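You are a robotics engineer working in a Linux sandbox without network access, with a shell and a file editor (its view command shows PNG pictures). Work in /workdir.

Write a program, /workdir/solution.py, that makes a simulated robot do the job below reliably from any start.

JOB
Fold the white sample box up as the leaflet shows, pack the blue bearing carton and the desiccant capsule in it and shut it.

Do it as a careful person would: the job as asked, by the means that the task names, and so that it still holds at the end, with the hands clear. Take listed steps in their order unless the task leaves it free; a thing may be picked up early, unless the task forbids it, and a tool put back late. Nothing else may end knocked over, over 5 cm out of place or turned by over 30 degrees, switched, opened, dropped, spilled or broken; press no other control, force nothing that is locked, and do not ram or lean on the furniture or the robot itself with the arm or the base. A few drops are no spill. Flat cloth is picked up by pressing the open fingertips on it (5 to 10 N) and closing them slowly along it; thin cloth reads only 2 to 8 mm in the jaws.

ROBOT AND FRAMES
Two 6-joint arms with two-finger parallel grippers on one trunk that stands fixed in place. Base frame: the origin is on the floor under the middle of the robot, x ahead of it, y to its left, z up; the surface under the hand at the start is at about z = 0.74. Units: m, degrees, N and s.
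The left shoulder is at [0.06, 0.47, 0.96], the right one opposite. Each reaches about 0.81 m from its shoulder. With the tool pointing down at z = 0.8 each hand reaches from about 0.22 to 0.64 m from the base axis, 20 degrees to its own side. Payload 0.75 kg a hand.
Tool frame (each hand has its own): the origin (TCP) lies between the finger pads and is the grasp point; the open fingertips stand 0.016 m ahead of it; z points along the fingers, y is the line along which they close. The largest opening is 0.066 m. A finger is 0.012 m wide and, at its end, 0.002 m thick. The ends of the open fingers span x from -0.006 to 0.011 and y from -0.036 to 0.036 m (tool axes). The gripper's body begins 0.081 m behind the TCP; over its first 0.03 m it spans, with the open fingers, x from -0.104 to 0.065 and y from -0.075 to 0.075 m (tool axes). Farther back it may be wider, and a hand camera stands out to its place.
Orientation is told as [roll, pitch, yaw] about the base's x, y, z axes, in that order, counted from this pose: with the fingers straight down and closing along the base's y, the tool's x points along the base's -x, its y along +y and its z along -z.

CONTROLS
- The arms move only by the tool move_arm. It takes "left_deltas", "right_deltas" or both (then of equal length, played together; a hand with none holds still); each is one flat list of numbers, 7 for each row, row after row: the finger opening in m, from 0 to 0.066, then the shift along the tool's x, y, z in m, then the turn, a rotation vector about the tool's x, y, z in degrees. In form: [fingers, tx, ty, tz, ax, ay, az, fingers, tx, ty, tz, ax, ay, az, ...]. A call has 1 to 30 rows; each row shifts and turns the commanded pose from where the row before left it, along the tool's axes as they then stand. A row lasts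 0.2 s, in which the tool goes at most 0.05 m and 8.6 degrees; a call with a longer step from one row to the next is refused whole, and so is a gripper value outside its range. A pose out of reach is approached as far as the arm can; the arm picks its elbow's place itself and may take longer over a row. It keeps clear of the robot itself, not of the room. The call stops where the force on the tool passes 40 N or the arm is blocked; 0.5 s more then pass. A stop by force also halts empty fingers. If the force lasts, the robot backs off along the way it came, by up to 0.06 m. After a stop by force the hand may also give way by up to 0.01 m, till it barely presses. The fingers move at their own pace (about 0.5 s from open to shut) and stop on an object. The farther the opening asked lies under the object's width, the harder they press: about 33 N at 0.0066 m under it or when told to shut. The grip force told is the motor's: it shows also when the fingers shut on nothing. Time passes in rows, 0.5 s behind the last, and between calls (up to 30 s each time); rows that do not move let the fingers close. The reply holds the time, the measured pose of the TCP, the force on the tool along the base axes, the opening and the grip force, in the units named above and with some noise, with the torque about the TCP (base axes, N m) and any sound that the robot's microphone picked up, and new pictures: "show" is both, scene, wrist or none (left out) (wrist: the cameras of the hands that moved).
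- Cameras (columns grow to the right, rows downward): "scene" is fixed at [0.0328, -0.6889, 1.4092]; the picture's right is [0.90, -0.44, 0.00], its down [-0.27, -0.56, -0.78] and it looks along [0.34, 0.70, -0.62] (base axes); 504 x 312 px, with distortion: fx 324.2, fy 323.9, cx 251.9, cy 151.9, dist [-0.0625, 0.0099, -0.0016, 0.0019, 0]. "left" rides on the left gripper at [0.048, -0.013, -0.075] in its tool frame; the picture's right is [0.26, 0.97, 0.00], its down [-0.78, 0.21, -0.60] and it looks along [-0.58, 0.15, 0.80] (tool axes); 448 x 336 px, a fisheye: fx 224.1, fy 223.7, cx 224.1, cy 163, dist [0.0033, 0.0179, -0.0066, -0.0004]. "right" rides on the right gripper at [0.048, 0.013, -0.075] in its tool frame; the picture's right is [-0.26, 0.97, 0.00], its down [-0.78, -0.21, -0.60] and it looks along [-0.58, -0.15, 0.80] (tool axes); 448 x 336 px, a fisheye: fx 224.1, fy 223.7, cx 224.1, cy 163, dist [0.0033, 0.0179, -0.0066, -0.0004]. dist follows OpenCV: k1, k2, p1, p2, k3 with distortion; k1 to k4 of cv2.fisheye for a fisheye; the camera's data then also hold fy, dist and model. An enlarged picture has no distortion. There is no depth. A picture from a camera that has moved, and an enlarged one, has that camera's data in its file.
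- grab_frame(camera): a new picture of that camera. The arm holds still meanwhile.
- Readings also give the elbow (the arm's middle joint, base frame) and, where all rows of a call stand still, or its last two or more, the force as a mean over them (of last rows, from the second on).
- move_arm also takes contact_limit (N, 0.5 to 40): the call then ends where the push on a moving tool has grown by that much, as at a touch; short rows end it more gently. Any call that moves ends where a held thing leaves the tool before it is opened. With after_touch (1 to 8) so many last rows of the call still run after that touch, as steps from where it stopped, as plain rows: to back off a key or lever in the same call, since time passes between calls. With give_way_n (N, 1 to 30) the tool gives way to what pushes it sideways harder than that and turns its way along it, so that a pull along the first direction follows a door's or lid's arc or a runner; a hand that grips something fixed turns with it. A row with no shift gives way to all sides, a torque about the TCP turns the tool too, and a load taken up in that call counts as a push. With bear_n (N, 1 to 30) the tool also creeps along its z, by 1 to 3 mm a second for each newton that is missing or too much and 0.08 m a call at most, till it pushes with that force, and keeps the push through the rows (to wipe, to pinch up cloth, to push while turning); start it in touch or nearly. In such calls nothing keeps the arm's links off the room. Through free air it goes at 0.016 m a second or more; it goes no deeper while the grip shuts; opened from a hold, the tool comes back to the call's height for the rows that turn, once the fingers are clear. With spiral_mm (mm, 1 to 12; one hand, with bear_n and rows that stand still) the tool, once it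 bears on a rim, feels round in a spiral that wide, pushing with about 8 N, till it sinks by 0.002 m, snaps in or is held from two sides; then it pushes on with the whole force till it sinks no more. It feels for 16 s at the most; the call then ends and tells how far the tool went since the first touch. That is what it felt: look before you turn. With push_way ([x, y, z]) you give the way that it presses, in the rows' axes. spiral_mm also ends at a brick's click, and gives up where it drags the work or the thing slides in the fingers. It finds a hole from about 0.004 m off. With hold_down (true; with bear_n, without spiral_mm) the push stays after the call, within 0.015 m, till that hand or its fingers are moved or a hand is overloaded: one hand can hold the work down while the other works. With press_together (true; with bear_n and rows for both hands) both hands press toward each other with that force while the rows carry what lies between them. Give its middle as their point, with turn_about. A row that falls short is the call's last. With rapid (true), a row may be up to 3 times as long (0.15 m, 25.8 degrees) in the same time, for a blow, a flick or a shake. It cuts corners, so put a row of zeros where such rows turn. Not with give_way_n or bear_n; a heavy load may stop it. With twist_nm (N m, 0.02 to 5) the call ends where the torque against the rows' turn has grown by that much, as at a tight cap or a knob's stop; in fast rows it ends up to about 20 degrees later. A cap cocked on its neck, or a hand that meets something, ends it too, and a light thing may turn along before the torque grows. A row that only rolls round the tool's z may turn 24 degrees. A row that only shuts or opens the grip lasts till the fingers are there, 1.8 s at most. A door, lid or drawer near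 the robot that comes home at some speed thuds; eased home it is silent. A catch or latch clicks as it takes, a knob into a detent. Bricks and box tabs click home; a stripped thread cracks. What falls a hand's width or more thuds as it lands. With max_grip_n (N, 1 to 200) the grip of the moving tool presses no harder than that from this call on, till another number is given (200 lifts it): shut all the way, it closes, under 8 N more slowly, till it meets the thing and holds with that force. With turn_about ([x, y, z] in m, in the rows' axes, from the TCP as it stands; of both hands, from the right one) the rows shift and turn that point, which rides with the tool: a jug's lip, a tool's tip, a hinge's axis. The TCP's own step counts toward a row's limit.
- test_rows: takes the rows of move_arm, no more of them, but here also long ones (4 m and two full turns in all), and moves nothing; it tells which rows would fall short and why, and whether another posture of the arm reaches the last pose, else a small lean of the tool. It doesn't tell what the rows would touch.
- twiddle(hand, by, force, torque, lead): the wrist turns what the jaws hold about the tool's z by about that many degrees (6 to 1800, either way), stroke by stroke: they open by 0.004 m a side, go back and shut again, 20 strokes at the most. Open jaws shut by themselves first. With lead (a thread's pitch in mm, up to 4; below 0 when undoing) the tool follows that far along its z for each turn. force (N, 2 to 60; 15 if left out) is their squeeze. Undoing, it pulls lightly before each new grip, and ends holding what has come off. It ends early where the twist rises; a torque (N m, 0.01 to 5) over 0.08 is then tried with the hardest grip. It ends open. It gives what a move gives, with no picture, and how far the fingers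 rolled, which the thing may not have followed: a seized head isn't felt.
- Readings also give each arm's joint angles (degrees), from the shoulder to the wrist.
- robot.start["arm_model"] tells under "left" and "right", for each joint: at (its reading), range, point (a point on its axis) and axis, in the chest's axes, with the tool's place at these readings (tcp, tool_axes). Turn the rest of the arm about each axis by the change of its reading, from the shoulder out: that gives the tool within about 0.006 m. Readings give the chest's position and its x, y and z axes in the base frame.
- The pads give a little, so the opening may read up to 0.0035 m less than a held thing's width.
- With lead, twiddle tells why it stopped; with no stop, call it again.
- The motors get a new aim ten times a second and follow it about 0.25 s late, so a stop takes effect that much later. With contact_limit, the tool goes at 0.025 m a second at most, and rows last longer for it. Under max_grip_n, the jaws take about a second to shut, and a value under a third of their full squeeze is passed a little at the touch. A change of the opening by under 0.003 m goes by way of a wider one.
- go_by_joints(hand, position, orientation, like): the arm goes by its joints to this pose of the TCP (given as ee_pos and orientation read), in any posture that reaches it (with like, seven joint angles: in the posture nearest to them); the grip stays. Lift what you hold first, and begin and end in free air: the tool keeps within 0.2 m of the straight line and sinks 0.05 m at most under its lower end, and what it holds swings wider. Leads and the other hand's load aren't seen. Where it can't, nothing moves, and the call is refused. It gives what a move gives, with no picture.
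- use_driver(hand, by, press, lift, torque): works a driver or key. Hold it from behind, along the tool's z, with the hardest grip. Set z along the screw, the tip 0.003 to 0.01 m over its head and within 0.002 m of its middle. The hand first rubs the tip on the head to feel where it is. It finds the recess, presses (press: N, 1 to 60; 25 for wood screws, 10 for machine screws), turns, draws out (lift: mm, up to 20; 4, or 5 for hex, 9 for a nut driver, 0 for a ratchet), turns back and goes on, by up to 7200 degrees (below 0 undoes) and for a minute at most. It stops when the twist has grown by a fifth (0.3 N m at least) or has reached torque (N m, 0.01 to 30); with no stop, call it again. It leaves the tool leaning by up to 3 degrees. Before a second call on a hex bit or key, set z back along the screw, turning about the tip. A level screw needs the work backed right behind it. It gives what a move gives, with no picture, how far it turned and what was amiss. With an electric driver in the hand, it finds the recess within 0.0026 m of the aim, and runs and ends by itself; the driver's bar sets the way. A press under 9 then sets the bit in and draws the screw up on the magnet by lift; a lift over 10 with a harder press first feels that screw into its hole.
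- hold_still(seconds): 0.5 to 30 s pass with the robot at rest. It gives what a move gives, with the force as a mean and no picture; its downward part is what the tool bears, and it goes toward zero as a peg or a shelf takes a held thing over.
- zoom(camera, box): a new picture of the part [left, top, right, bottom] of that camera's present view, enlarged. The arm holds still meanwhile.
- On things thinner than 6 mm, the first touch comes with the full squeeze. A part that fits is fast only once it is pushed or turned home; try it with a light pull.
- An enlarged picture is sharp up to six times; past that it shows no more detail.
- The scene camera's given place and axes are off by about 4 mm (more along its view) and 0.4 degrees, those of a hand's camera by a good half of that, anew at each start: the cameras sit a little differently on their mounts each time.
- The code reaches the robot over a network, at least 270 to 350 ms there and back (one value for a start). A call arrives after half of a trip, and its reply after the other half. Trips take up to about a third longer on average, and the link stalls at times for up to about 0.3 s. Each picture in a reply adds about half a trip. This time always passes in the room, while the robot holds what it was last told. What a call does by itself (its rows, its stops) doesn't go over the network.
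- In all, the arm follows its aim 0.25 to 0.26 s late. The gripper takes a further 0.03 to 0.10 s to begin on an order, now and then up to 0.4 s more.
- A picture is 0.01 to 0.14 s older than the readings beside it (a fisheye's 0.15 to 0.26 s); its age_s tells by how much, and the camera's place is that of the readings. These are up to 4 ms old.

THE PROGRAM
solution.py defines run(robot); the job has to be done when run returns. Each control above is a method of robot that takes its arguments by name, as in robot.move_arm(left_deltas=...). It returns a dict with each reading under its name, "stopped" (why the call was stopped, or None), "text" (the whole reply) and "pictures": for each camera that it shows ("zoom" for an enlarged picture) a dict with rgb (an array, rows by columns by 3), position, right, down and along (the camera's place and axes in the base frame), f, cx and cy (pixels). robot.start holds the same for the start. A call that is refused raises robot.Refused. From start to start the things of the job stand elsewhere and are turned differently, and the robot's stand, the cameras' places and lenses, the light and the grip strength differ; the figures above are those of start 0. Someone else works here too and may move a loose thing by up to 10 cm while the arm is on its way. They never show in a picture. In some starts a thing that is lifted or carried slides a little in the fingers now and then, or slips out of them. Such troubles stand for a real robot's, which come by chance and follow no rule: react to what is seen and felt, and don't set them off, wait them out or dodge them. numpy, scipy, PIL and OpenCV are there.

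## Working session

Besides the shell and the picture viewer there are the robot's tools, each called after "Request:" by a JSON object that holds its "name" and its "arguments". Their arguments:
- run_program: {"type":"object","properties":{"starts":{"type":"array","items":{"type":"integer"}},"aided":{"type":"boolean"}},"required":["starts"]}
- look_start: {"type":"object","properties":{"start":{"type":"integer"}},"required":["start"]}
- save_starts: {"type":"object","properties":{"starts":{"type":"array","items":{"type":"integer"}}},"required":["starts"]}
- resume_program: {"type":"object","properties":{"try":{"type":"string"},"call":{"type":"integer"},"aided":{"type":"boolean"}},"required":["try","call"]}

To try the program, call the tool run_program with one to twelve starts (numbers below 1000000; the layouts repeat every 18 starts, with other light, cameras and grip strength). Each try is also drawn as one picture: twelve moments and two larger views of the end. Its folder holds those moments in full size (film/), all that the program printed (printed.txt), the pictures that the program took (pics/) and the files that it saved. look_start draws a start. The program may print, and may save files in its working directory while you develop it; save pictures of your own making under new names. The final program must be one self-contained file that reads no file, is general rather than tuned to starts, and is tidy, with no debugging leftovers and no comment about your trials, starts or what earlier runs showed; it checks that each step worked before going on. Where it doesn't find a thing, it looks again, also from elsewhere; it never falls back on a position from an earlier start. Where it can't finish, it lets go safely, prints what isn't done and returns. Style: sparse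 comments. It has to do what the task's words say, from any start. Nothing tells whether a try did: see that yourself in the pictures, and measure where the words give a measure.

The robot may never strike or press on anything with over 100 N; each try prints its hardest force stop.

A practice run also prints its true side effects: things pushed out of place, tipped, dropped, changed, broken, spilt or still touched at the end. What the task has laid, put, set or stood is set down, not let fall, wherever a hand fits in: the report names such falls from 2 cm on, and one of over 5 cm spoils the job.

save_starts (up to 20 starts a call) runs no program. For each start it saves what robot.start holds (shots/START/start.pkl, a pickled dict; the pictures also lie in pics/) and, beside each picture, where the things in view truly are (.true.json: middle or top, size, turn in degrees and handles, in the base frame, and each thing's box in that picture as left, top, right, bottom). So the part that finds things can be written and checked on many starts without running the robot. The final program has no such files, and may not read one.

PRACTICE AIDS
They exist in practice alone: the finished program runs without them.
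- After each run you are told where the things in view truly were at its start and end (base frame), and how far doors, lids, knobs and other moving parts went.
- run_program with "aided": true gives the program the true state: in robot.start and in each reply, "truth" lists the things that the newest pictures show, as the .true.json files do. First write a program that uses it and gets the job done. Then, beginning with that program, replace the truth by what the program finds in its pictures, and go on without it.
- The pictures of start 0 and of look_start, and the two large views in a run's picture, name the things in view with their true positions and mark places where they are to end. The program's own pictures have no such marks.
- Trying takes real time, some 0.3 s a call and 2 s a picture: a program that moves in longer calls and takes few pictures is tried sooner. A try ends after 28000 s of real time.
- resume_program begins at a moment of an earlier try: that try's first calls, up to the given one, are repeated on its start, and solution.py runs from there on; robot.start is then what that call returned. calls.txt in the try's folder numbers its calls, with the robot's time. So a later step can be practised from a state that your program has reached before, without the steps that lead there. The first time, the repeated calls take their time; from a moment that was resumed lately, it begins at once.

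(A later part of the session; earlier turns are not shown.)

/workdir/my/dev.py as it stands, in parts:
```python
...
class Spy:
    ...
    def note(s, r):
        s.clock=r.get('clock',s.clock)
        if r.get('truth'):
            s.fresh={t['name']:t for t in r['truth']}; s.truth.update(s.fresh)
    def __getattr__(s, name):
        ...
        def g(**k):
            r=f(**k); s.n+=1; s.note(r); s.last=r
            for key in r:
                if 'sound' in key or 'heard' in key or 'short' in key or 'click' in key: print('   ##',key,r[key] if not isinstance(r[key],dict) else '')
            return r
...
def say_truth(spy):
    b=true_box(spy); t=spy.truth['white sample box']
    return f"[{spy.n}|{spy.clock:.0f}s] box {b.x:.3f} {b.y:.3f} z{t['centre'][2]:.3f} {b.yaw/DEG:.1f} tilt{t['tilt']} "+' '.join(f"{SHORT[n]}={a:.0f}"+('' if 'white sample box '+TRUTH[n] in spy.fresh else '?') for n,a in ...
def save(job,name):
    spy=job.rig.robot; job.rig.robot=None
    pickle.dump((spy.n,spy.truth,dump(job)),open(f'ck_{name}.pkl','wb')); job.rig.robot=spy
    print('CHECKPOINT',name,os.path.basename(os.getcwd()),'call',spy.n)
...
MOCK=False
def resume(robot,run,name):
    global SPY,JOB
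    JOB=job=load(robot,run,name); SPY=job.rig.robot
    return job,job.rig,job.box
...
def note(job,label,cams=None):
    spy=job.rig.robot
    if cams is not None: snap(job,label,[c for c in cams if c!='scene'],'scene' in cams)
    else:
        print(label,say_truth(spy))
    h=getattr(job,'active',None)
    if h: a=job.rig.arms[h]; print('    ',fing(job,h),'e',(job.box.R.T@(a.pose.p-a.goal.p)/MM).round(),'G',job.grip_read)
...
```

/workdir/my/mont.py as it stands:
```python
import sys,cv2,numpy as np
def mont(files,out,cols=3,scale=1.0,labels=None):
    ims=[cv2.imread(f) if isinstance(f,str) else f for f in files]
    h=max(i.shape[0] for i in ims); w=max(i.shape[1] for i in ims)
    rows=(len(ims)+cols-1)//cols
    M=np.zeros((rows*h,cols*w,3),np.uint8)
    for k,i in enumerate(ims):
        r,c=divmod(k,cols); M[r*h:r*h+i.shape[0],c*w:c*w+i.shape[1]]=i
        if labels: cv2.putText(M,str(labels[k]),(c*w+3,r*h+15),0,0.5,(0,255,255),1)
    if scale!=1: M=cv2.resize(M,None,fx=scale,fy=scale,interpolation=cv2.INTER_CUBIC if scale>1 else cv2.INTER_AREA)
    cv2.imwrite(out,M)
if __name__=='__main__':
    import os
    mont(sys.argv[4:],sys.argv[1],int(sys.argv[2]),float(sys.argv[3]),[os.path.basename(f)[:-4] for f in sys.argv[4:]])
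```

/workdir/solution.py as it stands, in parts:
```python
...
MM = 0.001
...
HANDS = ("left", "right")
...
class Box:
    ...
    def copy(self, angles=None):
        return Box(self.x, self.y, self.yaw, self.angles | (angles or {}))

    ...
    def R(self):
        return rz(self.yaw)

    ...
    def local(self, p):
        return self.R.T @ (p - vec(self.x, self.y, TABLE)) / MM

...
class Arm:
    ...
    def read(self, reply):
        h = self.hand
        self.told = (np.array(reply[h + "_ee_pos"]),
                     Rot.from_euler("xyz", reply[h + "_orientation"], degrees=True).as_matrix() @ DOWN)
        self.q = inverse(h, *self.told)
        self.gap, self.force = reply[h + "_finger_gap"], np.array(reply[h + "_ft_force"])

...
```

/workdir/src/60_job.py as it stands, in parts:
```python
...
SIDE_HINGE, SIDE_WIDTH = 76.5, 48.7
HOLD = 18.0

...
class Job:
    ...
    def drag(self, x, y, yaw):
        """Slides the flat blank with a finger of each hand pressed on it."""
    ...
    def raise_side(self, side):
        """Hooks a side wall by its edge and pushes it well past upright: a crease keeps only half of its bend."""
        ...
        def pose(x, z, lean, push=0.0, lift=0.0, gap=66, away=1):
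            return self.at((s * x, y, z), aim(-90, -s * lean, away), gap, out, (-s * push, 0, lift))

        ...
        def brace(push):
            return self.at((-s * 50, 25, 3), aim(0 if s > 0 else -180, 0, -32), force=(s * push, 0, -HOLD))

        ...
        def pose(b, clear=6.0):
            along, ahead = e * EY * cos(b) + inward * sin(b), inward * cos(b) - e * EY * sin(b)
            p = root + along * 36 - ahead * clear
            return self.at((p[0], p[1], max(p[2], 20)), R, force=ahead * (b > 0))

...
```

```bash
cd /workdir; cat src/30_cam.py; cat my/mock.py; cat my/lib.py; cat build.py
```

```text
# ---------------------------------------------------------------- cameras

class View:
    """A picture with its lens and the camera's pose (columns of R: right, down, along)."""

    def __init__(self, picture):
        self.rgb = np.asarray(picture["rgb"])
        self.size = vec(self.rgb.shape[1], self.rgb.shape[0])
        self.focal = vec(picture["f"], picture.get("fy", picture["f"]))
        self.centre = vec(picture["cx"], picture["cy"])
        self.model, self.dist = picture.get("model"), picture.get("dist")
        self.told_p = np.array(picture["position"], float)
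        self.told_R = Rot.from_matrix(np.array([picture[k] for k in ("right", "down", "along")]).T).as_matrix()
        self.p, self.R = self.told_p, self.told_R
        self.hand = self.q = None
        self.white = cv2.GaussianBlur(self.rgb.min(2).astype(np.float32), (0, 0), 0.6)

    def lens(self, c):
        x, y, z = c[..., 0], c[..., 1], c[..., 2]
        if self.model == "fisheye":
            r = np.hypot(x, y) + 1e-12
            t = np.minimum(np.arctan2(r, z), 1.5)
            k, t2 = self.dist, t * t
            s = t * (1 + t2 * (k[0] + t2 * (k[1] + t2 * (k[2] + t2 * k[3])))) / r
            a, b = x * s, y * s
        else:
            z = np.maximum(z, 1e-3)
            a, b = x / z, y / z
            if self.dist is not None:
                k1, k2, p1, p2, k3 = self.dist
                r2 = np.minimum(a * a + b * b, 2.0)
                g = 1 + r2 * (k1 + r2 * (k2 + r2 * k3))
                a, b = (a * g + 2 * p1 * a * b + p2 * (r2 + 2 * a * a),
                        b * g + p1 * (r2 + 2 * b * b) + 2 * p2 * a * b)
        return np.stack([a, b], -1) * self.focal + self.centre

    def project(self, points):
        return self.lens((points - self.p) @ self.R)

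    def rays(self, pixels):
        d = (np.asarray(pixels, float).reshape(-1, 2) - self.centre) / self.focal
        if self.model == "fisheye":
            r = np.hypot(d[:, 0], d[:, 1]) + 1e-12
            t, k = r.copy(), self.dist
            for _ in range(8):
                t2 = t * t
                t = r / (1 + t2 * (k[0] + t2 * (k[1] + t2 * (k[2] + t2 * k[3]))))
            c = np.c_[d * (np.sin(t) / r)[:, None], np.cos(t)]
        else:
            if self.dist is not None:
                d = cv2.undistortPoints(d[:, None], np.eye(3), np.asarray(self.dist, float))[:, 0]
            c = np.c_[d, np.ones(len(d))]
        return c @ self.R.T

    def on_plane(self, pixels, z):
        d = self.rays(pixels)
        return self.p + d * ((z - self.p[2]) / np.minimum(d[:, 2], -1e-3))[:, None]

    def shows(self, pixels, margin=3):
        ok = np.all((pixels > margin) & (pixels < self.size - 1 - margin), -1)
        if self.model == "fisheye":
            ok &= np.linalg.norm((pixels - self.centre) / self.focal, axis=-1) < 1.03
        return ok

    def sample(self, pixels, image=None):
        image = self.white if image is None else image
        return map_coordinates(image, [pixels[..., 1], pixels[..., 0]], order=1, mode="nearest")


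def image_normals(view, points, along, outward):
    pixels = view.project(points)
    t = view.project(points + along * 1e-4) - pixels
    n = np.stack([t[:, 1], -t[:, 0]], 1) / (np.linalg.norm(t, axis=1)[:, None] + 1e-12)
    return pixels, n * np.where(((view.project(points + outward * 1e-4) - pixels) * n).sum(1) < 0, -1, 1)[:, None]


def steepest_fall(view, pixels, normals, reach):
    """Along each normal: offset of the steepest fall in whiteness, and the values before and behind it."""
    steps = np.arange(-reach - 3, reach + 3.01, 0.5)
    line = pixels[:, None] + steps[None, :, None] * normals[:, None]
    value = view.sample(line)
    fall = value[:, :-4] - value[:, 4:]
    i, k = np.arange(len(pixels)), fall[:, 4:-4].argmax(1) + 4
    a, b, c = fall[i, k - 1], fall[i, k], fall[i, k + 1]
    offset = steps[k + 2] + 0.5 * np.clip(0.5 * (a - c) / np.minimum(a - 2 * b + c, -1e-6), -1, 1)
    ok = view.shows(line[:, 0]) & view.shows(line[:, -1]) & (b >= a) & (b >= c)
    return offset, value[i, k - 1], value[i, k + 7], b * ok


def jacobian(f, x, steps):
    base = f(x)
    return base, np.stack([(f(x + np.eye(len(x))[k] * s) - base) / s for k, s in enumerate(steps)], -1)


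def flat_outline(box):
    cut = EDGE_ACROSS < 0
    R, t = box.frames()["floor"]
    return (EDGE_POINT[cut] + EZ * HALF) @ R.T + t, EDGE_OUT[cut] @ R.T


def outline_score(view, white, inner, outer):
    """How well bright card inside and darker table outside bear out an outline, given in camera axes."""
    a, b = view.lens(inner), view.lens(outer)
    ok = view.shows(a) & view.shows(b)
    a, b = [np.clip(np.rint(u), 0, view.size - 1).astype(int) for u in (a, b)]
    card, table = white[a[..., 1], a[..., 0]], white[b[..., 1], b[..., 0]]
    return (np.clip(card - table, -20, 40) * (ok & (table > 0.25 * card))).sum(-1)


def locate_camera(view, box, spread):
    """Moves the view's pose onto the flat blank's outline; gives the information matrix of the fit, or None."""
    points, out = flat_outline(box)
    white = cv2.GaussianBlur(view.white, (0, 0), 1.5)
    inner, outer = [(points[::4] + out[::4] * d - view.p) @ view.R for d in (-6 * MM, 6 * MM)]
    grid, rolls = np.arange(-spread, spread + 0.1, 0.6), np.arange(-spread, spread + 0.1, 2.0)
    turns = Rot.from_rotvec(np.stack(np.meshgrid(grid, grid, rolls), -1).reshape(-1, 3) * DEG).as_matrix()
    view.R = view.R @ turns[outline_score(view, white, inner @ turns, outer @ turns).argmax()]
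    p0, R0 = view.p, view.R
    weak = np.diag(1 / vec(*[0.03] * 3, *[0.2] * 3) ** 2)
    for reach in (8, 6, 4, 3, 2, 2, 2):
        pixels, normals = image_normals(view, points, np.cross(EZ, out), out)
        offset, card, table, fall = steepest_fall(view, pixels, normals, reach)
        ok = (fall > 12) & (table > 0.22 * card) & (card > 110)
        if ok.sum() < 80:
            return None
        P, n = points[ok], normals[ok]
        _, J = jacobian(lambda x: (view.lens((P - view.p - x[:3]) @ rotation(x[3:]) @ view.R) * n).sum(1),
                        np.zeros(6), [1e-5] * 6)
        x, r = np.zeros(6), offset[ok]
        drift = np.r_[view.p - p0, rotvec(view.R @ R0.T)]
        for _ in range(6):
            w = 1 / (1 + ((r - J @ x) / max(0.4, reach / 5)) ** 2)
            info = (J.T * w) @ J
            x = np.linalg.solve(info + weak, (J.T * w) @ r - weak @ drift)
        view.p, view.R = view.p + x[:3], rotation(x[3:]) @ view.R
    return info if (np.abs(r - J @ x) < 0.6).sum() > max(80, 0.7 * len(r)) else None


def finger_outline(gap):
    """Points on the outline of the fingers' ends as the hand's camera sees it: place, direction, outward side."""
    lines = (((-0.8, 0, 16), (1, 0, 0), (0, -1, 0), np.linspace(2, 7.7, 8)),
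             ((-0.8, 0, 16), (-0.352, 0.094, -1), (-1, -1, 0), np.linspace(3, 20, 10)),
             ((8.9, 2.7, 16), (0.205, 0.417, -1), (1, 0, 1), np.linspace(3, 20, 10)))
    found = [(((vec(*a) + vec(*d) * t) * MM + EY * gap / 2) * m, unit(d) * m, unit(out) * m)
             for m in (vec(1, 1, 1), vec(1, -1, 1)) for a, d, out, ts in lines for t in ts]
    return [np.array(column) for column in zip(*found)]


def locate_fingers(view):
    """Where the point between the open fingertips lies in the axes of the hand's camera, or None."""
    p, R = forward(view.hand, view.q)[:2]
    eye = copy.copy(view)
    eye.p, eye.R = R.T @ (view.told_p - p), R.T @ view.told_R
    eye.white = 255 - cv2.GaussianBlur(view.rgb.max(2).astype(np.float32), (0, 0), 0.6)
    points, along, out = finger_outline(OPEN)
    normals = image_normals(eye, points, along, out)[1]
    grid = np.stack(np.meshgrid(*[np.arange(-9, 9.1) * MM] * 3), -1).reshape(-1, 3)
    u = eye.lens((points - eye.p - grid[:, None]) @ eye.R)
    eye.p = eye.p + grid[np.clip(eye.sample(u - 2 * normals) - eye.sample(u + 2 * normals), -10, 40).sum(1).argmax()]
    for reach in (3, 2, 2):
        offset, _, _, fall = steepest_fall(eye, eye.project(points), normals, reach)
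        _, J = jacobian(lambda x: (eye.lens((points - eye.p - x) @ eye.R) * normals).sum(1), np.zeros(3), [1e-5] * 3)
        w = (fall > 15) / (1 + (offset / reach * 2) ** 2)
        eye.p = eye.p + np.linalg.solve((J.T * w) @ J + np.eye(3), (J.T * w) @ offset)
    return (TIP - eye.p) @ eye.R if ((fall > 15) & (np.abs(offset) < 0.6)).sum() >= 46 else None


class Calibration:
    """Offsets of the joints' readings and of the cameras' mounts, fitted to sightings of the flat blank."""

    ARM_PRIOR = np.r_[vec(1.5, 1, 1, 3, 2.5, 3) * DEG, [2.5 * MM] * 3, [0.3 * DEG] * 3]
    PRIOR = np.r_[ARM_PRIOR, ARM_PRIOR, [7 * MM] * 3, [0.5 * DEG] * 3]
    FLOOR = np.diag(np.r_[[0.3 * MM] * 3, [0.04 * DEG] * 3] ** 2)

    def __init__(self):
        self.x = np.zeros(30)
        self.sightings, self.tips = [], []

    def part(self, hand, x=None):
        x = self.x if x is None else x
        return {"left": x[:12], "right": x[12:24], None: x[24:]}[hand]

    def offsets(self, hand):
        return self.part(hand)[:6]

    def camera(self, view, x=None):
        c = self.part(view.hand, x)
        if view.hand is None:
            return view.told_p + c[:3], rotation(c[3:]) @ view.told_R
        p0, R0 = forward(view.hand, view.q)[:2]
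        p, R = forward(view.hand, view.q + c[:6])[:2]
        return p + R @ (R0.T @ (view.told_p - p0) + c[6:9]), R @ rotation(c[9:]) @ R0.T @ view.told_R

    def place(self, view):
        view.p, view.R = self.camera(view)
        return view

    def add(self, view, box, info):
        """Takes in a camera pose found against the box, and corrects the offsets and the box."""
        weight = np.linalg.cholesky(np.linalg.inv(np.linalg.inv(info + np.eye(6)) * 0.5 ** 2 + self.FLOOR)).T
        turn = np.kron(np.eye(2), box.R)
        self.sightings.append((view, box.local(view.p) * MM, box.R.T @ view.R, weight @ turn))
        tip = locate_fingers(view) if view.hand else None
        if tip is not None:
            self.tips.append((view, tip))
        x = np.r_[self.x, box.x, box.y, box.yaw]
        for _ in range(3):
            r, J = jacobian(self.misfit, x, [1e-6] * 33)
            x = x - np.linalg.lstsq(J, r, rcond=None)[0]
        self.x, (box.x, box.y, box.yaw) = x[:30], x[30:]
        return np.abs(self.misfit(x)[-6:]).max()

    def misfit(self, x):
        box, out = Box(*x[30:]), [x[:30] / self.PRIOR]
        for view, tip in self.tips:
            p, R = self.camera(view, x[:30])
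            tcp, axes = forward(view.hand, view.q + self.part(view.hand, x[:30])[:6])[:2]
            out.append(((tcp + axes @ TIP - p) @ R - tip) / (0.5 * MM))
        for view, seen_p, seen_R, weight in self.sightings:
            p, R = self.camera(view, x[:30])
            turn = cv2.Rodrigues(box.R.T @ R @ seen_R.T)[0][:, 0]
            out.append(weight @ np.r_[box.local(p) * MM - seen_p, turn])
        return np.concatenate(out)


# kinematic dry run with clearances: python3 my/mock.py START
import sys,pickle,json,runpy,os,inspect,numpy as np,mujoco,cv2
from scipy.spatial.transform import Rotation as Rot
from scipy.spatial import ConvexHull
os.makedirs('/tmp/mock',exist_ok=True); os.chdir('/tmp/mock')
G=runpy.run_path('/workdir/solution.py'); G=G['run'].__globals__; G['MOCK']=True
s=int(sys.argv[1]); os.environ['START']=str(s); H=G['HANDS']; blk=G['block']; LIM=float(os.environ.get('LIM',12))
parts={}; LX=float(os.environ.get('LX',.52))
for h in H:
    for n,p in zip('f+ f- root+ root- rail motor wrist bracket strut lens'.split(),G['hand_parts'](h,0)): parts[h[0]+':'+n]=p
    parts[h[0]+':fore']=blk(-.03,.32,-.04,.04,-.035,.035)
for n in G['NAMES']: o=G['PANELS'][n][3]; parts['b:'+n]=np.r_[np.c_[o,0*o[:,0]-.0014],np.c_[o,0*o[:,0]+.0014]]
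parts['w:plate']=blk(-.1,.18,-.7,.7,.80,.833); parts['w:table']=blk(.17,1,-.8,.8,.6,.74)
parts['w:leaflet']=np.array([(x,y,z) for y in(-.4,.15) for x,z in((LX,.74),(LX+.193,.74),(LX+.13,1.005))])
xml='<mujoco><asset>'+''.join(f'<mesh name="{n}" vertex="{" ".join(map(str,p.ravel()))}"/>' for n,p in parts.items())+'</asset><worldbody>'+''.join(f'<body mocap="true"><geom type="mesh" mesh="{n}"/></body>' for n in parts)+'</worldbody></mujoco>'
M=mujoco.MjModel.from_xml_string(xml); D=mujoco.MjData(M); N=list(parts); ID={n:i for i,n in enumerate(N)}; PL={n:(np.eye(3),np.zeros(3)) for n in N}
def put(n,R,p): PL[n]=(R,p); D.mocap_pos[ID[n]]=p; D.mocap_quat[ID[n]]=np.roll(Rot.from_matrix(R).as_quat(),1)
def place(job,gaps):
    for h in H:
        q=job.rig.arms[h].q+job.rig.calibration.offsets(h); p,R,ax,pt=G['forward'](h,q)
        for n in N:
            if n[0]==h[0] and n[2:]!='fore': put(n,R,p+R[:,1]*gaps[h]/2*{'+':1,'-':-1}.get(n[-1],0))
        a=G['unit'](pt[3]-pt[2]); put(h[0]+':fore',np.array([a,ax[1],np.cross(a,ax[1])]).T,pt[2])
    if job.box:
        for n,(R,t) in job.box.frames().items(): put('b:'+n,R,t)
    mujoco.mj_kinematics(M,D)
def pairs(hs):
    L=[n for n in N if n[0]=='l']; R=[n for n in N if n[0]=='r']; B=[n for n in N if n[0]=='b']; A=[n for n in L+R if n[0] in [h[0] for h in hs]]; body=[n for n in A if n[2:] not in('f+','f-')]
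    return {'hands':[(a,b) for a in L for b in R],'plate':[(a,'w:plate') for a in A],'leaflet':[(a,'w:leaflet') for a in A],'table':[(a,'w:table') for a in body],'box':[(a,b) for a in body for b in B]}
def dist(a,b):
    i,j=ID[a],ID[b]
    if np.linalg.norm(D.geom_xpos[i]-D.geom_xpos[j])>M.geom_rbound[i]+M.geom_rbound[j]+.03: return 30
    d=mujoco.mj_geomDistance(M,D,i,j,.03,None)*1000
    return 30 if d==0 else d
PICS=[]
def draw(job,label):
    ims=[]; c=job.box.at(0,-30,70)
    for az,el in ((180,8),(125,35)):
        d=G['rz'](np.radians(az-180))@np.array([np.cos(np.radians(el)),0,-np.sin(np.radians(el))]); r=G['unit'](np.cross(d,[0,0,1])); V=np.array([r,np.cross(d,r),d]); F=[]
        for n in N:
            if n[0]=='w' or n[2:]=='fore': continue
            R,p=PL[n]; P=(parts[n]@R.T+p-c)@V.T; hl=ConvexHull(P)
            for t,e in zip(hl.simplices,hl.equations):
                if e[2]<0: F.append((P[t,2].mean()+.2*(n=='b:floor'),P[t,:2],np.array({'l':(200,120,60),'r':(60,120,200),'b':(235,235,235)}[n[0]])*(.45+.55*abs(e[:3]@[.3,.6,.74]))))
        im=np.full((260,400,3),255,np.uint8)
        for _,P,col in sorted(F,key=lambda f:-f[0]): cv2.fillConvexPoly(im,np.rint((P*800+(200,160))*8).astype(np.int32),col.tolist(),cv2.LINE_AA,3)
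        cv2.putText(im,label,(3,14),0,.5,(0,0,255),1); ims.append(im)
    PICS.append(np.hstack(ims))
def caller():
    return '<'.join(f'{f.function}:{f.lineno}' for f in inspect.stack(0)[2:] if f.filename.endswith('solution.py') and f.function not in('move','g','run','experiment'))
class Mock:
    class Refused(Exception): pass
    def __init__(m):
        m.start=pickle.load(open(f'/workdir/shots/{s}/start.pkl','rb'))
        m.truth=list({t['name']:t for c in ['scene','left','right'] for t in json.load(open(f'/workdir/shots/{s}/pics/000_{c}.true.json'))['things']}.values())
        m.start['truth']=m.truth; m.r={k:v for k,v in m.start.items() if k!='pictures'}; m.r['stopped']=None; m.r['text']=''
        m.P={h:(np.array(m.r[h+'_ee_pos']),Rot.from_euler('xyz',m.r[h+'_orientation'],degrees=True).as_matrix()@G['DOWN']) for h in H}
    def set(m,h,p,R):
        m.P[h]=p,R; m.r[h+'_ee_pos']=p; m.r[h+'_orientation']=Rot.from_matrix(R@G['DOWN']).as_euler('xyz',degrees=True)
    def move_arm(m,**k):
        hs=[h for h in H if h+'_deltas' in k]; rows={h:np.reshape(k[h+'_deltas'],(-1,7)) for h in hs}; job=G['JOB']; best={}; PP=pairs(hs); jump=0; lim=99
        for i in range(len(rows[hs[0]])):
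            for h in hs:
                p,R=m.P[h]; row=rows[h][i]; m.set(h,p+R@row[1:4],R@G['rotation'](np.radians(row[4:]))); m.r[h+'_finger_gap']=row[0]
                a=job.rig.arms[h]; q0=a.q; a.read(m.r); jump=max(jump,np.abs(a.q-q0).max()); J=G['JOINT_RANGE']; mg=np.degrees(np.minimum(a.q-J[:,0],J[:,1]-a.q))
                if mg.min()<best.get('joint',(LIM*.7,))[0]: best['joint']=(mg.min(),h,f'q{mg.argmin()+1}')
            place(job,{h:m.r[h+'_finger_gap'] for h in H})
            for key,pp in PP.items():
                d=min((dist(a,b),a,b) for a,b in pp)
                if d[0]<best.get(key,(LIM,))[0]: best[key]=d
        if jump>.3: best['jump']=(np.degrees(jump),'','')
        if best: print('  !',caller(),' '.join(f'{k}={v[0]:.0f}({v[1]} {v[2]})' for k,v in best.items()))
        m.r['clock']+=len(rows[hs[0]])*.2+.85
        return dict(m.r)
    def hold_still(m,seconds): return dict(m.r)
    def grab_frame(m,camera): return {'pictures':{camera:m.start['pictures'][camera]}}
    def zoom(m,camera,box): return {'pictures':{'zoom':m.start['pictures'][camera]}}
m=Mock()
G['locate_camera']=lambda *a:None
G['sheet']=lambda *a:None
for k in('PLAY','SAG'): G[k]=np.zeros(6)
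G['STIFFNESS']=np.full(6,1e9)
if 'load' in G:
    ld=G['load']
    def load(robot,*a):
        tr=m.start.pop('truth'); m.r.pop('truth'); job=ld(robot,*a)
        for h,arm in job.rig.arms.items():
            arm.sag=np.zeros(6); arm.lag=np.zeros(6); arm.commanded=G['forward'](h,arm.wanted)[:2]; m.set(h,*arm.commanded); m.r[h+'_finger_gap']=arm.goal.gap; arm.read(m.r)
        return job
    G['load']=load
G['Arm'].learn=lambda s:None
G['Job'].note=lambda job,label,*a,**k:draw(job,label)
G['Job'].look=lambda job,*a,**k:None
G['run'](m)
print('clock',round(m.r['clock']))
if PICS:
    PICS=PICS[-12:]; PICS+=[PICS[0]*0+255]*(len(PICS)%2); cv2.imwrite('/workdir/my/mock.png',np.vstack([np.hstack(PICS[k:k+2]) for k in range(0,len(PICS),2)]))
import glob,sys,pickle,json
exec(''.join(open(f).read() for f in sorted(glob.glob('/workdir/src/*.py'))))
np.set_printoptions(suppress=True, precision=3, linewidth=200)
sys.path.insert(0,'/workdir/my')
from mont import mont
def start(s): return pickle.load(open(f'/workdir/shots/{s}/start.pkl','rb'))
def truth(s): return {t['name']:t for c in ['scene','left','right'] for t in json.load(open(f'/workdir/shots/{s}/pics/000_{c}.true.json'))['things']}
def tbox(s):
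    b=truth(s)['white sample box']; return Box(*b['centre'][:2],wrap((b['yaw']-180)*DEG))
def ortho(v,z,x0=0.0,x1=0.8,y0=-0.65,y1=0.55,res=0.003):
    Y,X=np.meshgrid(np.arange(y1,y0,-res),np.arange(x1,x0,-res)); uv=v.project(np.stack([X,Y,0*X+z],-1)).astype(np.float32)
    return cv2.remap(v.rgb[...,::-1],uv[...,0],uv[...,1],cv2.INTER_LINEAR)
import sys,glob
s=''.join(open(f).read() for f in sorted(glob.glob('/workdir/src/*.py')))
if len(sys.argv)>1:
    s+='\n'+open('/workdir/my/dev.py').read()+'\n'+open(sys.argv[1]).read()
open('/workdir/solution.py','w').write(s.rstrip()+'\n')
compile(s,'solution.py','exec')
```

View /workdir/start0/pics/000_scene.png

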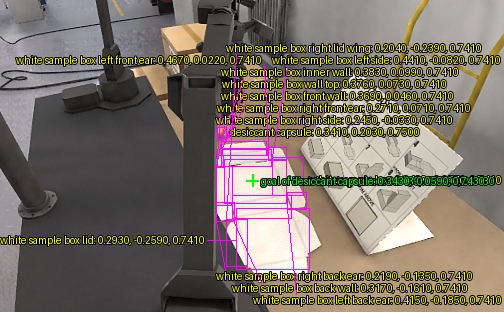

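```bash
cd /workdir; cat > my/e2.py <<'E'
def experiment(robot):
    job,rig,box=resume(robot,'031','drag'); job.look()
    job.drag(0.368,-0.07,0); job.note('drag',['scene']); job.look()
    job.raise_side('near'); job.note('free',['scene']); job.look()
    save(job,'near')
    job.drag(0.338,-0.07,0); job.note('drag',['scene']); job.look()
    job.raise_side('far'); job.note('free',['scene']); job.look()
    save(job,'far')
E
python3 build.py my/e2.py; LIM=10 LX=.4925 python3 my/mock.py 3
```

```text
  ! _mv:836<go:634<raise_side:680 plate=10(r:rail w:plate)
  ! _mv:836<raise_side:684 plate=4(r:rail w:plate)
  ! raise_side:685 plate=10(r:rail w:plate)
  ! _mv:836<raise_side:696 joint=6(right q6)
CHECKPOINT near mock call 44
  ! _mv:836<go:634<drag:650 joint=6(right q6)
CHECKPOINT far mock call 59
clock 95
```

```bash
cd /workdir; sed -i 's/0.368,-0.07/0.374,-0.07/' my/e2.py; python3 build.py my/e2.py; LIM=10 LX=.4925 python3 my/mock.py 3; ls runs | tail -8
```

```text
  ! _mv:836<raise_side:684 plate=10(r:rail w:plate)
  ! _mv:836<raise_side:696 joint=7(right q6)
CHECKPOINT near mock call 44
  ! _mv:836<go:634<drag:650 joint=7(right q6)
CHECKPOINT far mock call 59
clock 95
031_start17
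031_start3
032_start3
033_start17
034_start17
035_start17
036_start17
037_start17
```

Request:
{"name": "resume_program", "arguments": {"try": "031_start3", "call": 29, "aided": true}}

```text
start 3: the program ran to its end; ended at 109 s after 16 calls; force stops 1, the hardest at 40 N; side effects: none; picture: runs/038_start3/film.png
truly, at the start (base frame, m): white sample box middle [0.365, -0.04, 0.741], turned -171.0 degrees; blue bearing carton middle [0.42, 0.308, 0.75], turned -102.0 degrees; white sample box inside top [0.365, -0.042, 0.743], turned -171.0 degrees; desiccant capsule middle [0.245, 0.352, 0.75], turned 86.0 degrees; white sample box right side middle [0.265, -0.056, 0.741], turned to -0.0 degrees (shut 90.0, open 0.0); white sample box front wall middle [0.347, 0.065, 0.741], turned to -0.0 degrees (shut 90.0, open 0.0); white sample box left side middle [0.464, -0.023, 0.741], turned to -0.0 degrees (shut 90.0, open 0.0); white sample box wall top middle [0.343, 0.092, 0.741], turned to -0.0 degrees (shut 90.0, open 0.0); white sample box back wall middle [0.382, -0.145, 0.741], turned to -0.0 degrees (shut 90.0, open 0.0); white sample box right front ear middle [0.247, 0.05, 0.741], turned to -0.0 degrees (shut 90.0, open 0.0); white sample box right back ear middle [0.282, -0.161, 0.741], turned to 0.0 degrees (shut 90.0, open 0.0); white sample box inner wall middle [0.338, 0.12, 0.741], turned to 0.0 degrees (shut 90.0, open 0.0); white sample box left front ear middle [0.447, 0.083, 0.741], turned to -0.0 degrees (shut 90.0, open 0.0); white sample box left back ear middle [0.482, -0.128, 0.741], turned to 0.0 degrees (shut 90.0, open 0.0); white sample box lid middle [0.399, -0.244, 0.741], turned to 0.0 degrees (shut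 90.0, open 0.0); white sample box right lid wing middle [0.309, -0.262, 0.741], turned to 0.0 degrees (shut 90.0, open 0.0)
truly, at the end (base frame, m): white sample box middle [0.378, -0.078, 0.741], turned -176.0 degrees; blue bearing carton middle [0.42, 0.308, 0.75], turned -102.0 degrees; white sample box inside top [0.378, -0.079, 0.743], turned -176.0 degrees; white sample box right side middle [0.277, -0.084, 0.745], turned to 8.1 degrees (shut 90.0, open 0.0); white sample box left side middle [0.479, -0.072, 0.742], turned to 0.4 degrees (shut 90.0, open 0.0); white sample box front wall middle [0.371, 0.028, 0.742], turned to 0.2 degrees (shut 90.0, open 0.0); white sample box right back ear middle [0.284, -0.189, 0.745], turned to 0.0 degrees (shut 90.0, open 0.0); white sample box left front ear middle [0.472, 0.036, 0.742], turned to 0.2 degrees (shut 90.0, open 0.0); white sample box wall top middle [0.37, 0.056, 0.742], turned to 0.9 degrees (shut 90.0, open 0.0); white sample box right front ear middle [0.271, 0.023, 0.745], turned to 0.0 degrees (shut 90.0, open 0.0); white sample box back wall middle [0.384, -0.184, 0.742], turned to 0.0 degrees (shut 90.0, open 0.0); white sample box inner wall middle [0.368, 0.084, 0.742], turned to -0.0 degrees (shut 90.0, open 0.0); white sample box left back ear middle [0.485, -0.177, 0.742], turned to 0.0 degrees (shut 90.0, open 0.0); white sample box right lid wing middle [0.3, -0.293, 0.742], turned to 0.3 degrees (shut 90.0, open 0.0); white sample box lid middle [0.39, -0.285, 0.742], turned to -0.0 degrees (shut 90.0, open 0.0); white sample box left lid wing middle [0.481, -0.282, 0.742], turned to 0.2 degrees (shut 90.0, open 0.0)
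truly, parts that move: white sample box right side turns from 90 (shut) to 0 (open) degrees: -0 at the start, -0 to 8.1 on the way, 8.1 at the end; white sample box front wall turns from 90 (shut) to 0 (open) degrees: -0 at the start, -0.1 to 0.2 on the way, 0.2 at the end; white sample box left side turns from 90 (shut) to 0 (open) degrees: -0 at the start, -0 to 0.4 on the way, 0.4 at the end; white sample box wall top turns from 90 (shut) to 0 (open) degrees: -0 at the start, -0 to 1.3 on the way, 0.9 at the end; white sample box back wall turns from 90 (shut) to 0 (open) degrees: -0 at the start, -0.1 to 0.1 on the way, 0 at the end; white sample box right front ear turns from 90 (shut) to 0 (open) degrees: -0 at the start, -0 to 0.1 on the way, 0 at the end; white sample box right back ear turns from 90 (shut) to 0 (open) degrees: 0 at the start, 0 to 0.1 on the way, 0 at the end; white sample box inner wall turns from 90 (shut) to 0 (open) degrees: 0 at the start, 0 to 0 on the way, -0 at the end
drag [36|77s] box 0.372 -0.083 z0.742 1.7 tilt0 T=1
     r+[   0.7 -147.3   32.7] -[   0.7 -147.3   32.7] lean[-0.1 15.2] g0.0 F[ 1.  0. -8.] e [ 1.  3. -0.] G 19.8
38 [42|102s] box 0.376 -0.081 z0.741 2.3 tilt0 T=1 near=8
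     r+[-13.5 -17.3  42.7] -[-78.8 -15.3  32. ] lean[9.3 1. ] g66.2 F[ 1. -0. -7.] e [ 36. -11.   5.] G 0.0
move:579 < raise_side:685 < experiment:857 < run:800 Trouble('stopped in row 6 (left hand): the force on the tool passed its limit at 40 N (the readings are from after the stop); the commanded pose is now the measured one')
```

```bash
cd /workdir; cat runs/038_start3/printed.txt; cut -c1-260 runs/038_start3/calls.txt | tail -12; ls runs/038_start3 runs/038_start3/film
```

```text
drag [36|77s] box 0.372 -0.083 z0.742 1.7 tilt0 T=1
     r+[   0.7 -147.3   32.7] -[   0.7 -147.3   32.7] lean[-0.1 15.2] g0.0 F[ 1.  0. -8.] e [ 1.  3. -0.] G 19.8
38 [42|102s] box 0.376 -0.081 z0.741 2.3 tilt0 T=1 near=8
     r+[-13.5 -17.3  42.7] -[-78.8 -15.3  32. ] lean[9.3 1. ] g66.2 F[ 1. -0. -7.] e [ 36. -11.   5.] G 0.0
move:579 < raise_side:685 < experiment:857 < run:800 Trouble('stopped in row 6 (left hand): the force on the tool passed its limit at 40 N (the readings are from after the stop); the commanded pose is now the measured one')
34 75.5 s move_arm
35 77.3 s move_arm
36 77.7 s zoom
37 82.3 s move_arm
38 89.2 s move_arm
39 93.0 s move_arm
40 95.4 s move_arm
41 97.4 s move_arm
42 101.8 s move_arm
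43 103.5 s move_arm
44 106.9 s move_arm
45 108.8 s move_arm
runs/038_start3:
calls.txt
film
film.png
pics
printed.txt
sheet.png
solution.py

runs/038_start3/film:
00_59s.png
01_68s.png
02_68s.png
03_73s.png
04_82s.png
05_89s.png
06_89s.png
07_95s.png
08_102s.png
09_109s.png
10_109s.png
11_109s.png
```

View /workdir/runs/038_start3/film.png

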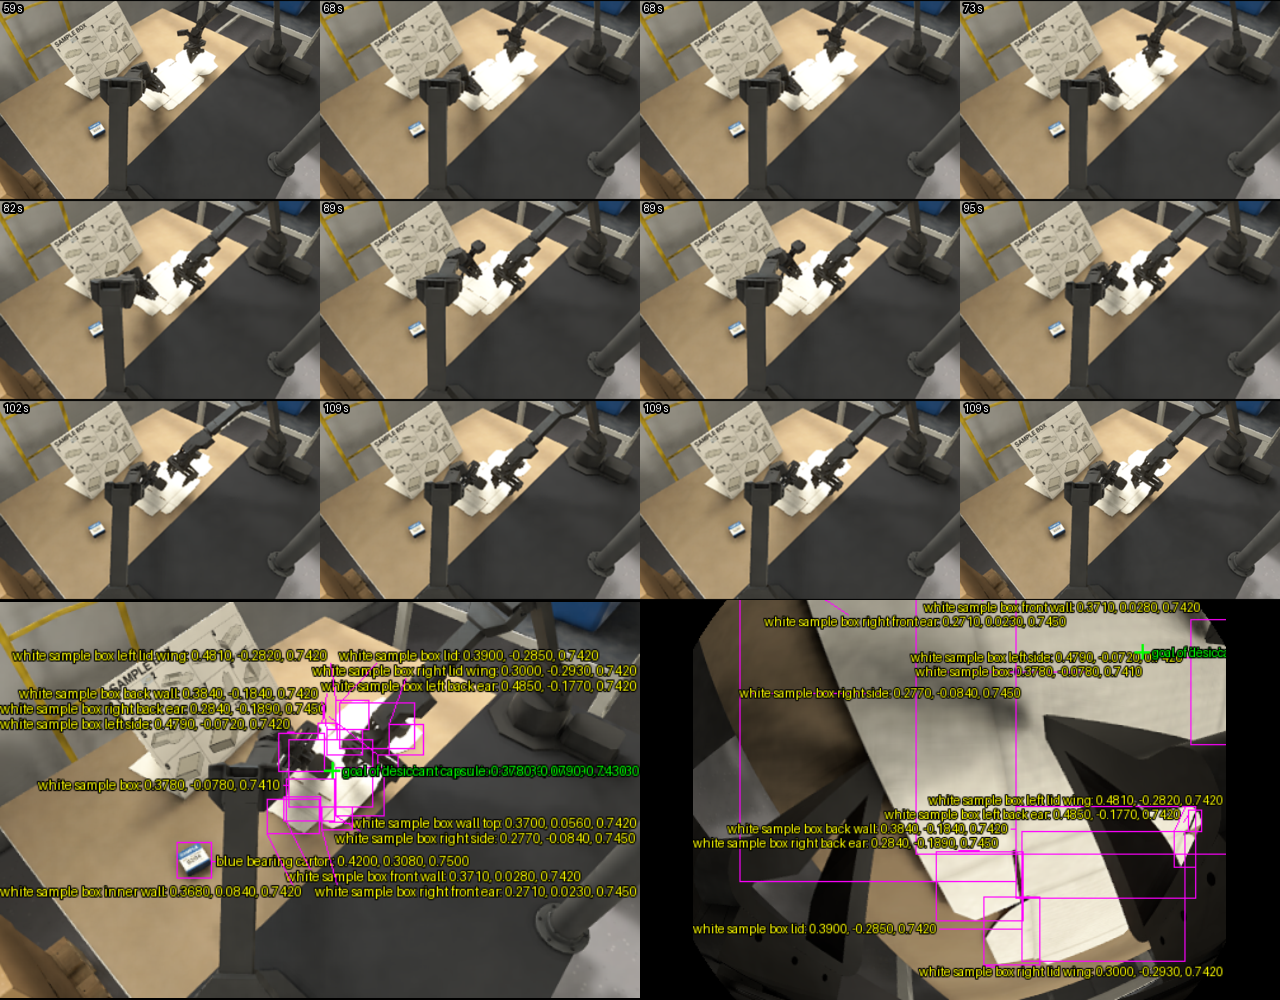

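```bash
cd /workdir; python3 - <<'E'
s=open('my/dev.py').read()
s=s.replace("""            for key in r:
                if 'sound'""","""            if not MOCK and 'left_ee_pos' in r:
                try:
                    rig=JOB.rig; out=''
                    for h in HANDS:
                        a=copy.copy(rig.arms[h]); a.read(r); b=JOB.box
                        out+=f" |{h[0]}{'*' if h+'_deltas' in k else ' '}{b.local(a.pose.p).round()} e{(b.R.T@(a.pose.p-a.goal.p)/MM).round()} g{a.gap/MM:.0f} F{(b.R.T@a.force).round()}".replace('. ',' ').replace('.]',']').replace('  ',' ')
                    fr=[f.name for f in __import__('traceback').extract_stack()[:-1] if f.filename.endswith('solution.py') and f.name not in('move','_mv','run','experiment')]
                    open('log.txt','a').write(f"{'>'.join(fr[-2:])} {say_truth(s) if s.truth else s.n}{out} {r.get('stopped') or ''}\\n")
                    open('text.txt','a').write(f"--- {s.n}\\n{r.get('text','')[:1500]}\\n")
                except Exception as e: open('log.txt','a').write(f'{s.n} {e!r}\\n')
            for key in r:
                if 'sound'""")
open('my/dev.py','w').write(s)
E
cat > my/e2.py <<'E'
def experiment(robot):
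    job,rig,box=resume(robot,'031','drag'); job.look()
    job.drag(0.374,-0.07,0); job.note('drag',['scene']); job.look()
    save(job,'drag')
    job.raise_side('near'); job.note('free',['scene']); job.look()
    save(job,'near')
    job.drag(0.338,-0.07,0); job.note('drag',['scene']); job.look()
    job.raise_side('far'); job.note('free',['scene']); job.look()
    save(job,'far')
E
sed -i 's/^HOLD = 18.0/HOLD = 14.0/' src/60_job.py; python3 build.py my/e2.py; LIM=10 LX=.4925 python3 my/mock.py 3
```

```text
CHECKPOINT drag mock call 35
  ! _mv:846<raise_side:684 plate=10(r:rail w:plate)
  ! _mv:846<raise_side:696 joint=7(right q6)
CHECKPOINT near mock call 44
  ! _mv:846<go:634<drag:650 joint=7(right q6)
CHECKPOINT far mock call 59
clock 94
```

Request:
{"name": "resume_program", "arguments": {"try": "031_start3", "call": 29, "aided": true}}

```text
start 3: the program ran to its end; ended at 100 s after 13 calls; force stops 1, the hardest at 40 N; side effects: none; picture: runs/039_start3/film.png
truly, at the start (base frame, m): white sample box middle [0.365, -0.04, 0.741], turned -171.0 degrees; blue bearing carton middle [0.42, 0.308, 0.75], turned -102.0 degrees; white sample box inside top [0.365, -0.042, 0.743], turned -171.0 degrees; desiccant capsule middle [0.245, 0.352, 0.75], turned 86.0 degrees; white sample box right side middle [0.265, -0.056, 0.741], turned to -0.0 degrees (shut 90.0, open 0.0); white sample box front wall middle [0.347, 0.065, 0.741], turned to -0.0 degrees (shut 90.0, open 0.0); white sample box left side middle [0.464, -0.023, 0.741], turned to -0.0 degrees (shut 90.0, open 0.0); white sample box wall top middle [0.343, 0.092, 0.741], turned to -0.0 degrees (shut 90.0, open 0.0); white sample box back wall middle [0.382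, -0.145, 0.741], turned to -0.0 degrees (shut 90.0, open 0.0); white sample box right front ear middle [0.247, 0.05, 0.741], turned to -0.0 degrees (shut 90.0, open 0.0); white sample box right back ear middle [0.282, -0.161, 0.741], turned to 0.0 degrees (shut 90.0, open 0.0); white sample box inner wall middle [0.338, 0.12, 0.741], turned to 0.0 degrees (shut 90.0, open 0.0); white sample box left front ear middle [0.447, 0.083, 0.741], turned to -0.0 degrees (shut 90.0, open 0.0); white sample box left back ear middle [0.482, -0.128, 0.741], turned to 0.0 degrees (shut 90.0, open 0.0); white sample box lid middle [0.399, -0.244, 0.741], turned to 0.0 degrees (shut 90.0, open 0.0); white sample box right lid wing middle [0.309, -0.262, 0.741], turned to 0.0 degrees (shut 90.0, open 0.0)
truly, at the end (base frame, m): white sample box middle [0.382, -0.08, 0.742], turned -176.0 degrees; blue bearing carton middle [0.42, 0.308, 0.75], turned -102.0 degrees; white sample box inside top [0.382, -0.082, 0.743], turned -176.0 degrees; white sample box right side middle [0.281, -0.088, 0.742], turned to 1.1 degrees (shut 90.0, open 0.0); white sample box left side middle [0.483, -0.073, 0.742], turned to 0.4 degrees (shut 90.0, open 0.0); white sample box front wall middle [0.374, 0.026, 0.742], turned to 0.3 degrees (shut 90.0, open 0.0); white sample box right back ear middle [0.289, -0.193, 0.742], turned to 0.3 degrees (shut 90.0, open 0.0); white sample box left front ear middle [0.474, 0.034, 0.742], turned to 0.3 degrees (shut 90.0, open 0.0); white sample box wall top middle [0.372, 0.054, 0.742], turned to 0.8 degrees (shut 90.0, open 0.0); white sample box right front ear middle [0.273, 0.019, 0.742], turned to 0.1 degrees (shut 90.0, open 0.0); white sample box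 back wall middle [0.39, -0.186, 0.742], turned to -0.0 degrees (shut 90.0, open 0.0); white sample box inner wall middle [0.37, 0.081, 0.742], turned to 0.0 degrees (shut 90.0, open 0.0); white sample box left back ear middle [0.49, -0.178, 0.742], turned to 0.5 degrees (shut 90.0, open 0.0); white sample box right lid wing middle [0.307, -0.297, 0.742], turned to 0.3 degrees (shut 90.0, open 0.0); white sample box lid middle [0.397, -0.287, 0.741], turned to 0.0 degrees (shut 90.0, open 0.0); white sample box left lid wing middle [0.488, -0.283, 0.742], turned to 0.2 degrees (shut 90.0, open 0.0)
truly, parts that move: white sample box right side turns from 90 (shut) to 0 (open) degrees: -0 at the start, -0 to 1.1 on the way, 1.1 at the end; white sample box front wall turns from 90 (shut) to 0 (open) degrees: -0 at the start, -0.1 to 0.3 on the way, 0.3 at the end; white sample box left side turns from 90 (shut) to 0 (open) degrees: -0 at the start, -0 to 0.4 on the way, 0.4 at the end; white sample box wall top turns from 90 (shut) to 0 (open) degrees: -0 at the start, -0 to 1.3 on the way, 0.8 at the end; white sample box back wall turns from 90 (shut) to 0 (open) degrees: -0 at the start, -0.1 to -0 on the way, -0 at the end; white sample box right front ear turns from 90 (shut) to 0 (open) degrees: -0 at the start, -0 to 0.1 on the way, 0.1 at the end; white sample box right back ear turns from 90 (shut) to 0 (open) degrees: 0 at the start, 0 to 0.3 on the way, 0.3 at the end; white sample box inner wall turns from 90 (shut) to 0 (open) degrees: 0 at the start, 0 to 0 on the way, 0 at the end
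drag [36|77s] box 0.373 -0.083 z0.742 1.1 tilt0 T=1
     r+[   2.4 -146.9   33.7] -[   2.4 -146.9   33.7] lean[ 0.3 15.3] g0.0 F[ 4.  2. -9.] e [2. 3. 1.] G 19.8
CHECKPOINT drag 039_start3 call 36
move:579 < raise_side:685 < experiment:868 < run:810 Trouble('stopped in row 10 (left hand): the force on the tool passed its limit at 40 N (the readings are from after the stop); the commanded pose is now the measured one')
```

```bash
cd /workdir; cat runs/039_start3/log.txt | cut -c1-250; tail -20 runs/039_start3/text.txt
```

```text
drag>go [30|68s] box 0.375 -0.113 z0.742 -1.7 tilt0 T=1 |l*[ 0 105 16] e[ 0 0 -2] g0 F[-0 -0 4] |r [ -4 -151  33] e[-2 4 0] g0 F[ 2 1 -6] 
drag>go [31|70s] box 0.375 -0.113 z0.742 -1.7 tilt0 T=1 |l [ 0 106 15] e[ 0 1 -3] g0 F[-1 1 4] |r*[ -2 -147  18] e[-2 3 0] g0 F[ 3 -0 6] 
drag [32|72s] box 0.376 -0.114 z0.741 -1.7 tilt0 T=1 |l*[ 1 105  6] e[ 1 -0 3] g0 F[-5 7 7] |r*[ -3 -147  3] e[-3 3 -0] g0 F[-3 -3 10] 
drag [33|73s] box 0.376 -0.114 z0.741 -1.7 tilt0 T=1 |l*[ 2 104  5] e[ 2 -1 2] g0 F[-2 2 12] |r*[ -2 -147  3] e[-2 3 -0] g0 F[-3 -2 20] 
drag [34|76s] box 0.373 -0.084 z0.741 1.5 tilt0 T=1 |l*[ -2 100  6] e[-2 -5 3] g0 F[ 8 -12  3] |r*[  8 -158  3] e[ 8 -8 -0] g0 F[ -5 -10 16] 
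drag [35|77s] box 0.373 -0.083 z0.742 1.1 tilt0 T=1 |l*[ -1 105 29] e[-1 0 -4] g0 F[ 7 -9 -8] |r*[  2 -147  34] e[2 3 1] g0 F[ 4 2 -9] 
raise_side>go [37|82s] box 0.373 -0.083 z0.742 1.1 tilt0 T=1 |l [ -3 116 30] e[-1 1 -3] g0 F[ 6 -8 -6] |r*[-97 -5 19] e[2 0 1] g66 F[2 0 5] 
hold>go [38|89s] box 0.373 -0.083 z0.742 1.1 tilt0 T=1 |l*[34 52 88] e[-16 27 70] g0 F[-10 13  2] |r [-98 -6 18] e[ 1 -1 -0] g66 F[1 1 4] 
hold>go [39|93s] box 0.373 -0.083 z0.742 1.1 tilt0 T=1 |l*[49 23 21] e[-1 -2 3] g0 F[ 2 -2 5] |r [-98 -6 17] e[ 1 -1 -1] g66 F[-0 0 2] 
raise_side>hold [40|95s] box 0.374 -0.083 z0.741 1.1 tilt0 T=1 |l*[50 24 3] e[-0 -1 0] g0 F[-5 4 25] |r [-98 -6 17] e[ 0 -1 -1] g66 F[-1 -1 3] 
raise_side [41|97s] box 0.374 -0.083 z0.741 1.1 tilt0 T=1 |l [50 24 3] e[-0 -1 0] g0 F[-1 -1 23] |r*[-94 -4  4] e[-2 2 0] g66 F[-13 -9 12] 
raise_side [42|100s] box 0.382 -0.080 z0.742 4.0 tilt0 near=1 |l*[53 24 7] e[ 3 -1 4] g0 F[-3 4 1] |r*[-86 -6  6] e[ -4 -1 -26] g66 F[-2 -5 2] stopped in row 10 (left hand): the force on the tool passed its limit at 40 N (the readings are from after 
left_ft_force: [-3.5, 3.5, 0.8]
left_torque: [-0.2, -0.1, 0.17]
left_finger_gap: 0.0
left_gripper_force: 0.2
left_joint angles: [49.4, 56.9, 0.0, 61.4, 30.3, 40.1, -152.6]
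left_elbow: [0.2425, 0.2537, 1.0742]
right_ee_pos: [0.2907, -0.1078, 0.7628]
right_orientation: [6.5, -2.0, -88.2]
right_ft_force: [-1.6, -4.8, 2.2]
right_torque: [-0.07, -0.04, 0.09]
right_finger_gap: 0.0658
right_gripper_force: 0.0
right_joint angles: [60.6, 33.5, 0.0, 102.7, -9.7, 42.5, 155.7]
right_elbow: [0.17, -0.2847, 1.176]
left joints allow a turn about the tool's z of: [20.0, -320.0]
right joints allow a turn about the tool's z of: [20.0, -330.0]
chest position: [0.0001, -0.0, 0.9599]
chest axes: [[1.0, 0.0, 0.0], [0.0, 1.0, 0.0], [0.0, 0.0, 1.0]]
stops so far: 1, the hardest at 40 N
stopped in row 10 (left hand): the force on the tool passed its limit at 40 N (the readings are from after the stop); the commanded pose is now the measured one
```

```bash
cd /workdir; sed -i 's/(-s \* 50, 25, 3), aim(0 if s > 0 else -180, 0, -32)/(-s * 22, 25, 3), aim(0 if s > 0 else -180, 0, -38)/' src/60_job.py
cat > my/e2.py <<'E'
def experiment(robot):
    job,rig,box=resume(robot,'039','drag'); job.look()
    job.raise_side('near'); job.note('free',['scene']); job.look()
    save(job,'near')
    job.drag(0.338,-0.07,0); job.note('drag',['scene']); job.look()
    job.raise_side('far'); job.note('free',['scene']); job.look()
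    save(job,'far')
E
python3 build.py my/e2.py; LIM=20 LX=.4925 python3 my/mock.py 3
```

```text
  ! _mv:846<go:634<raise_side:680 joint=14(right q6) plate=19(r:rail w:plate)
  ! _mv:846<go:634<hold:643<raise_side:681 joint=3(left q6)
  ! _mv:846<hold:644<raise_side:681 joint=1(left q6)
  ! _mv:846<raise_side:684 joint=14(right q6) plate=15(r:rail w:plate)
  ! raise_side:685 joint=1(left q6)
  ! raise_side:692 joint=1(left q6) hands=13(l:rail r:root+)
  ! raise_side:694 joint=1(left q6)
  ! _mv:846<raise_side:696 joint=10(right q6)
CHECKPOINT near mock call 45
  ! _mv:846<go:634<drag:650 joint=1(left q6) hands=20(l:bracket r:lens)
  ! _mv:846<go:634<drag:650 joint=10(right q6)
  ! _mv:846<go:634<raise_side:680 joint=13(right q2) leaflet=19(r:rail w:leaflet)
  ! _mv:846<raise_side:684 joint=11(right q2) leaflet=12(r:rail w:leaflet)
  ! raise_side:685 joint=12(right q2) leaflet=17(r:rail w:leaflet)
  ! raise_side:692 hands=13(l:rail r:root-)
CHECKPOINT far mock call 60
clock 81
```

```bash
cd /workdir; sed -i 's/aim(0 if s > 0 else -180, 0, -38)/aim(0, 0, -40)/' src/60_job.py
python3 build.py my/e2.py; LIM=20 LX=.4925 python3 my/mock.py 3
```

```text
  ! _mv:846<go:634<raise_side:680 joint=14(right q6) plate=19(r:rail w:plate)
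  ! _mv:846<hold:644<raise_side:681 joint=13(left q2) leaflet=18(l:bracket w:leaflet)
  ! _mv:846<raise_side:684 joint=14(right q6) plate=15(r:rail w:plate)
  ! raise_side:685 joint=13(left q2) leaflet=18(l:bracket w:leaflet)
  ! raise_side:692 joint=13(left q2) leaflet=18(l:bracket w:leaflet) hands=19(l:rail r:f+)
  ! raise_side:694 joint=13(left q2) leaflet=18(l:bracket w:leaflet)
  ! _mv:846<raise_side:696 joint=10(right q6)
CHECKPOINT near mock call 44
  ! _mv:846<go:634<drag:650 joint=13(left q2) leaflet=18(l:bracket w:leaflet)
  ! _mv:846<go:634<drag:650 joint=10(right q6)
  ! _mv:846<go:634<raise_side:680 joint=13(right q2) leaflet=19(r:rail w:leaflet)
  ! _mv:846<raise_side:684 joint=11(right q2) leaflet=12(r:rail w:leaflet)
  ! raise_side:685 joint=12(right q2) leaflet=17(r:rail w:leaflet)
  ! raise_side:692 hands=16(l:rail r:f-)
CHECKPOINT far mock call 58
clock 69
```

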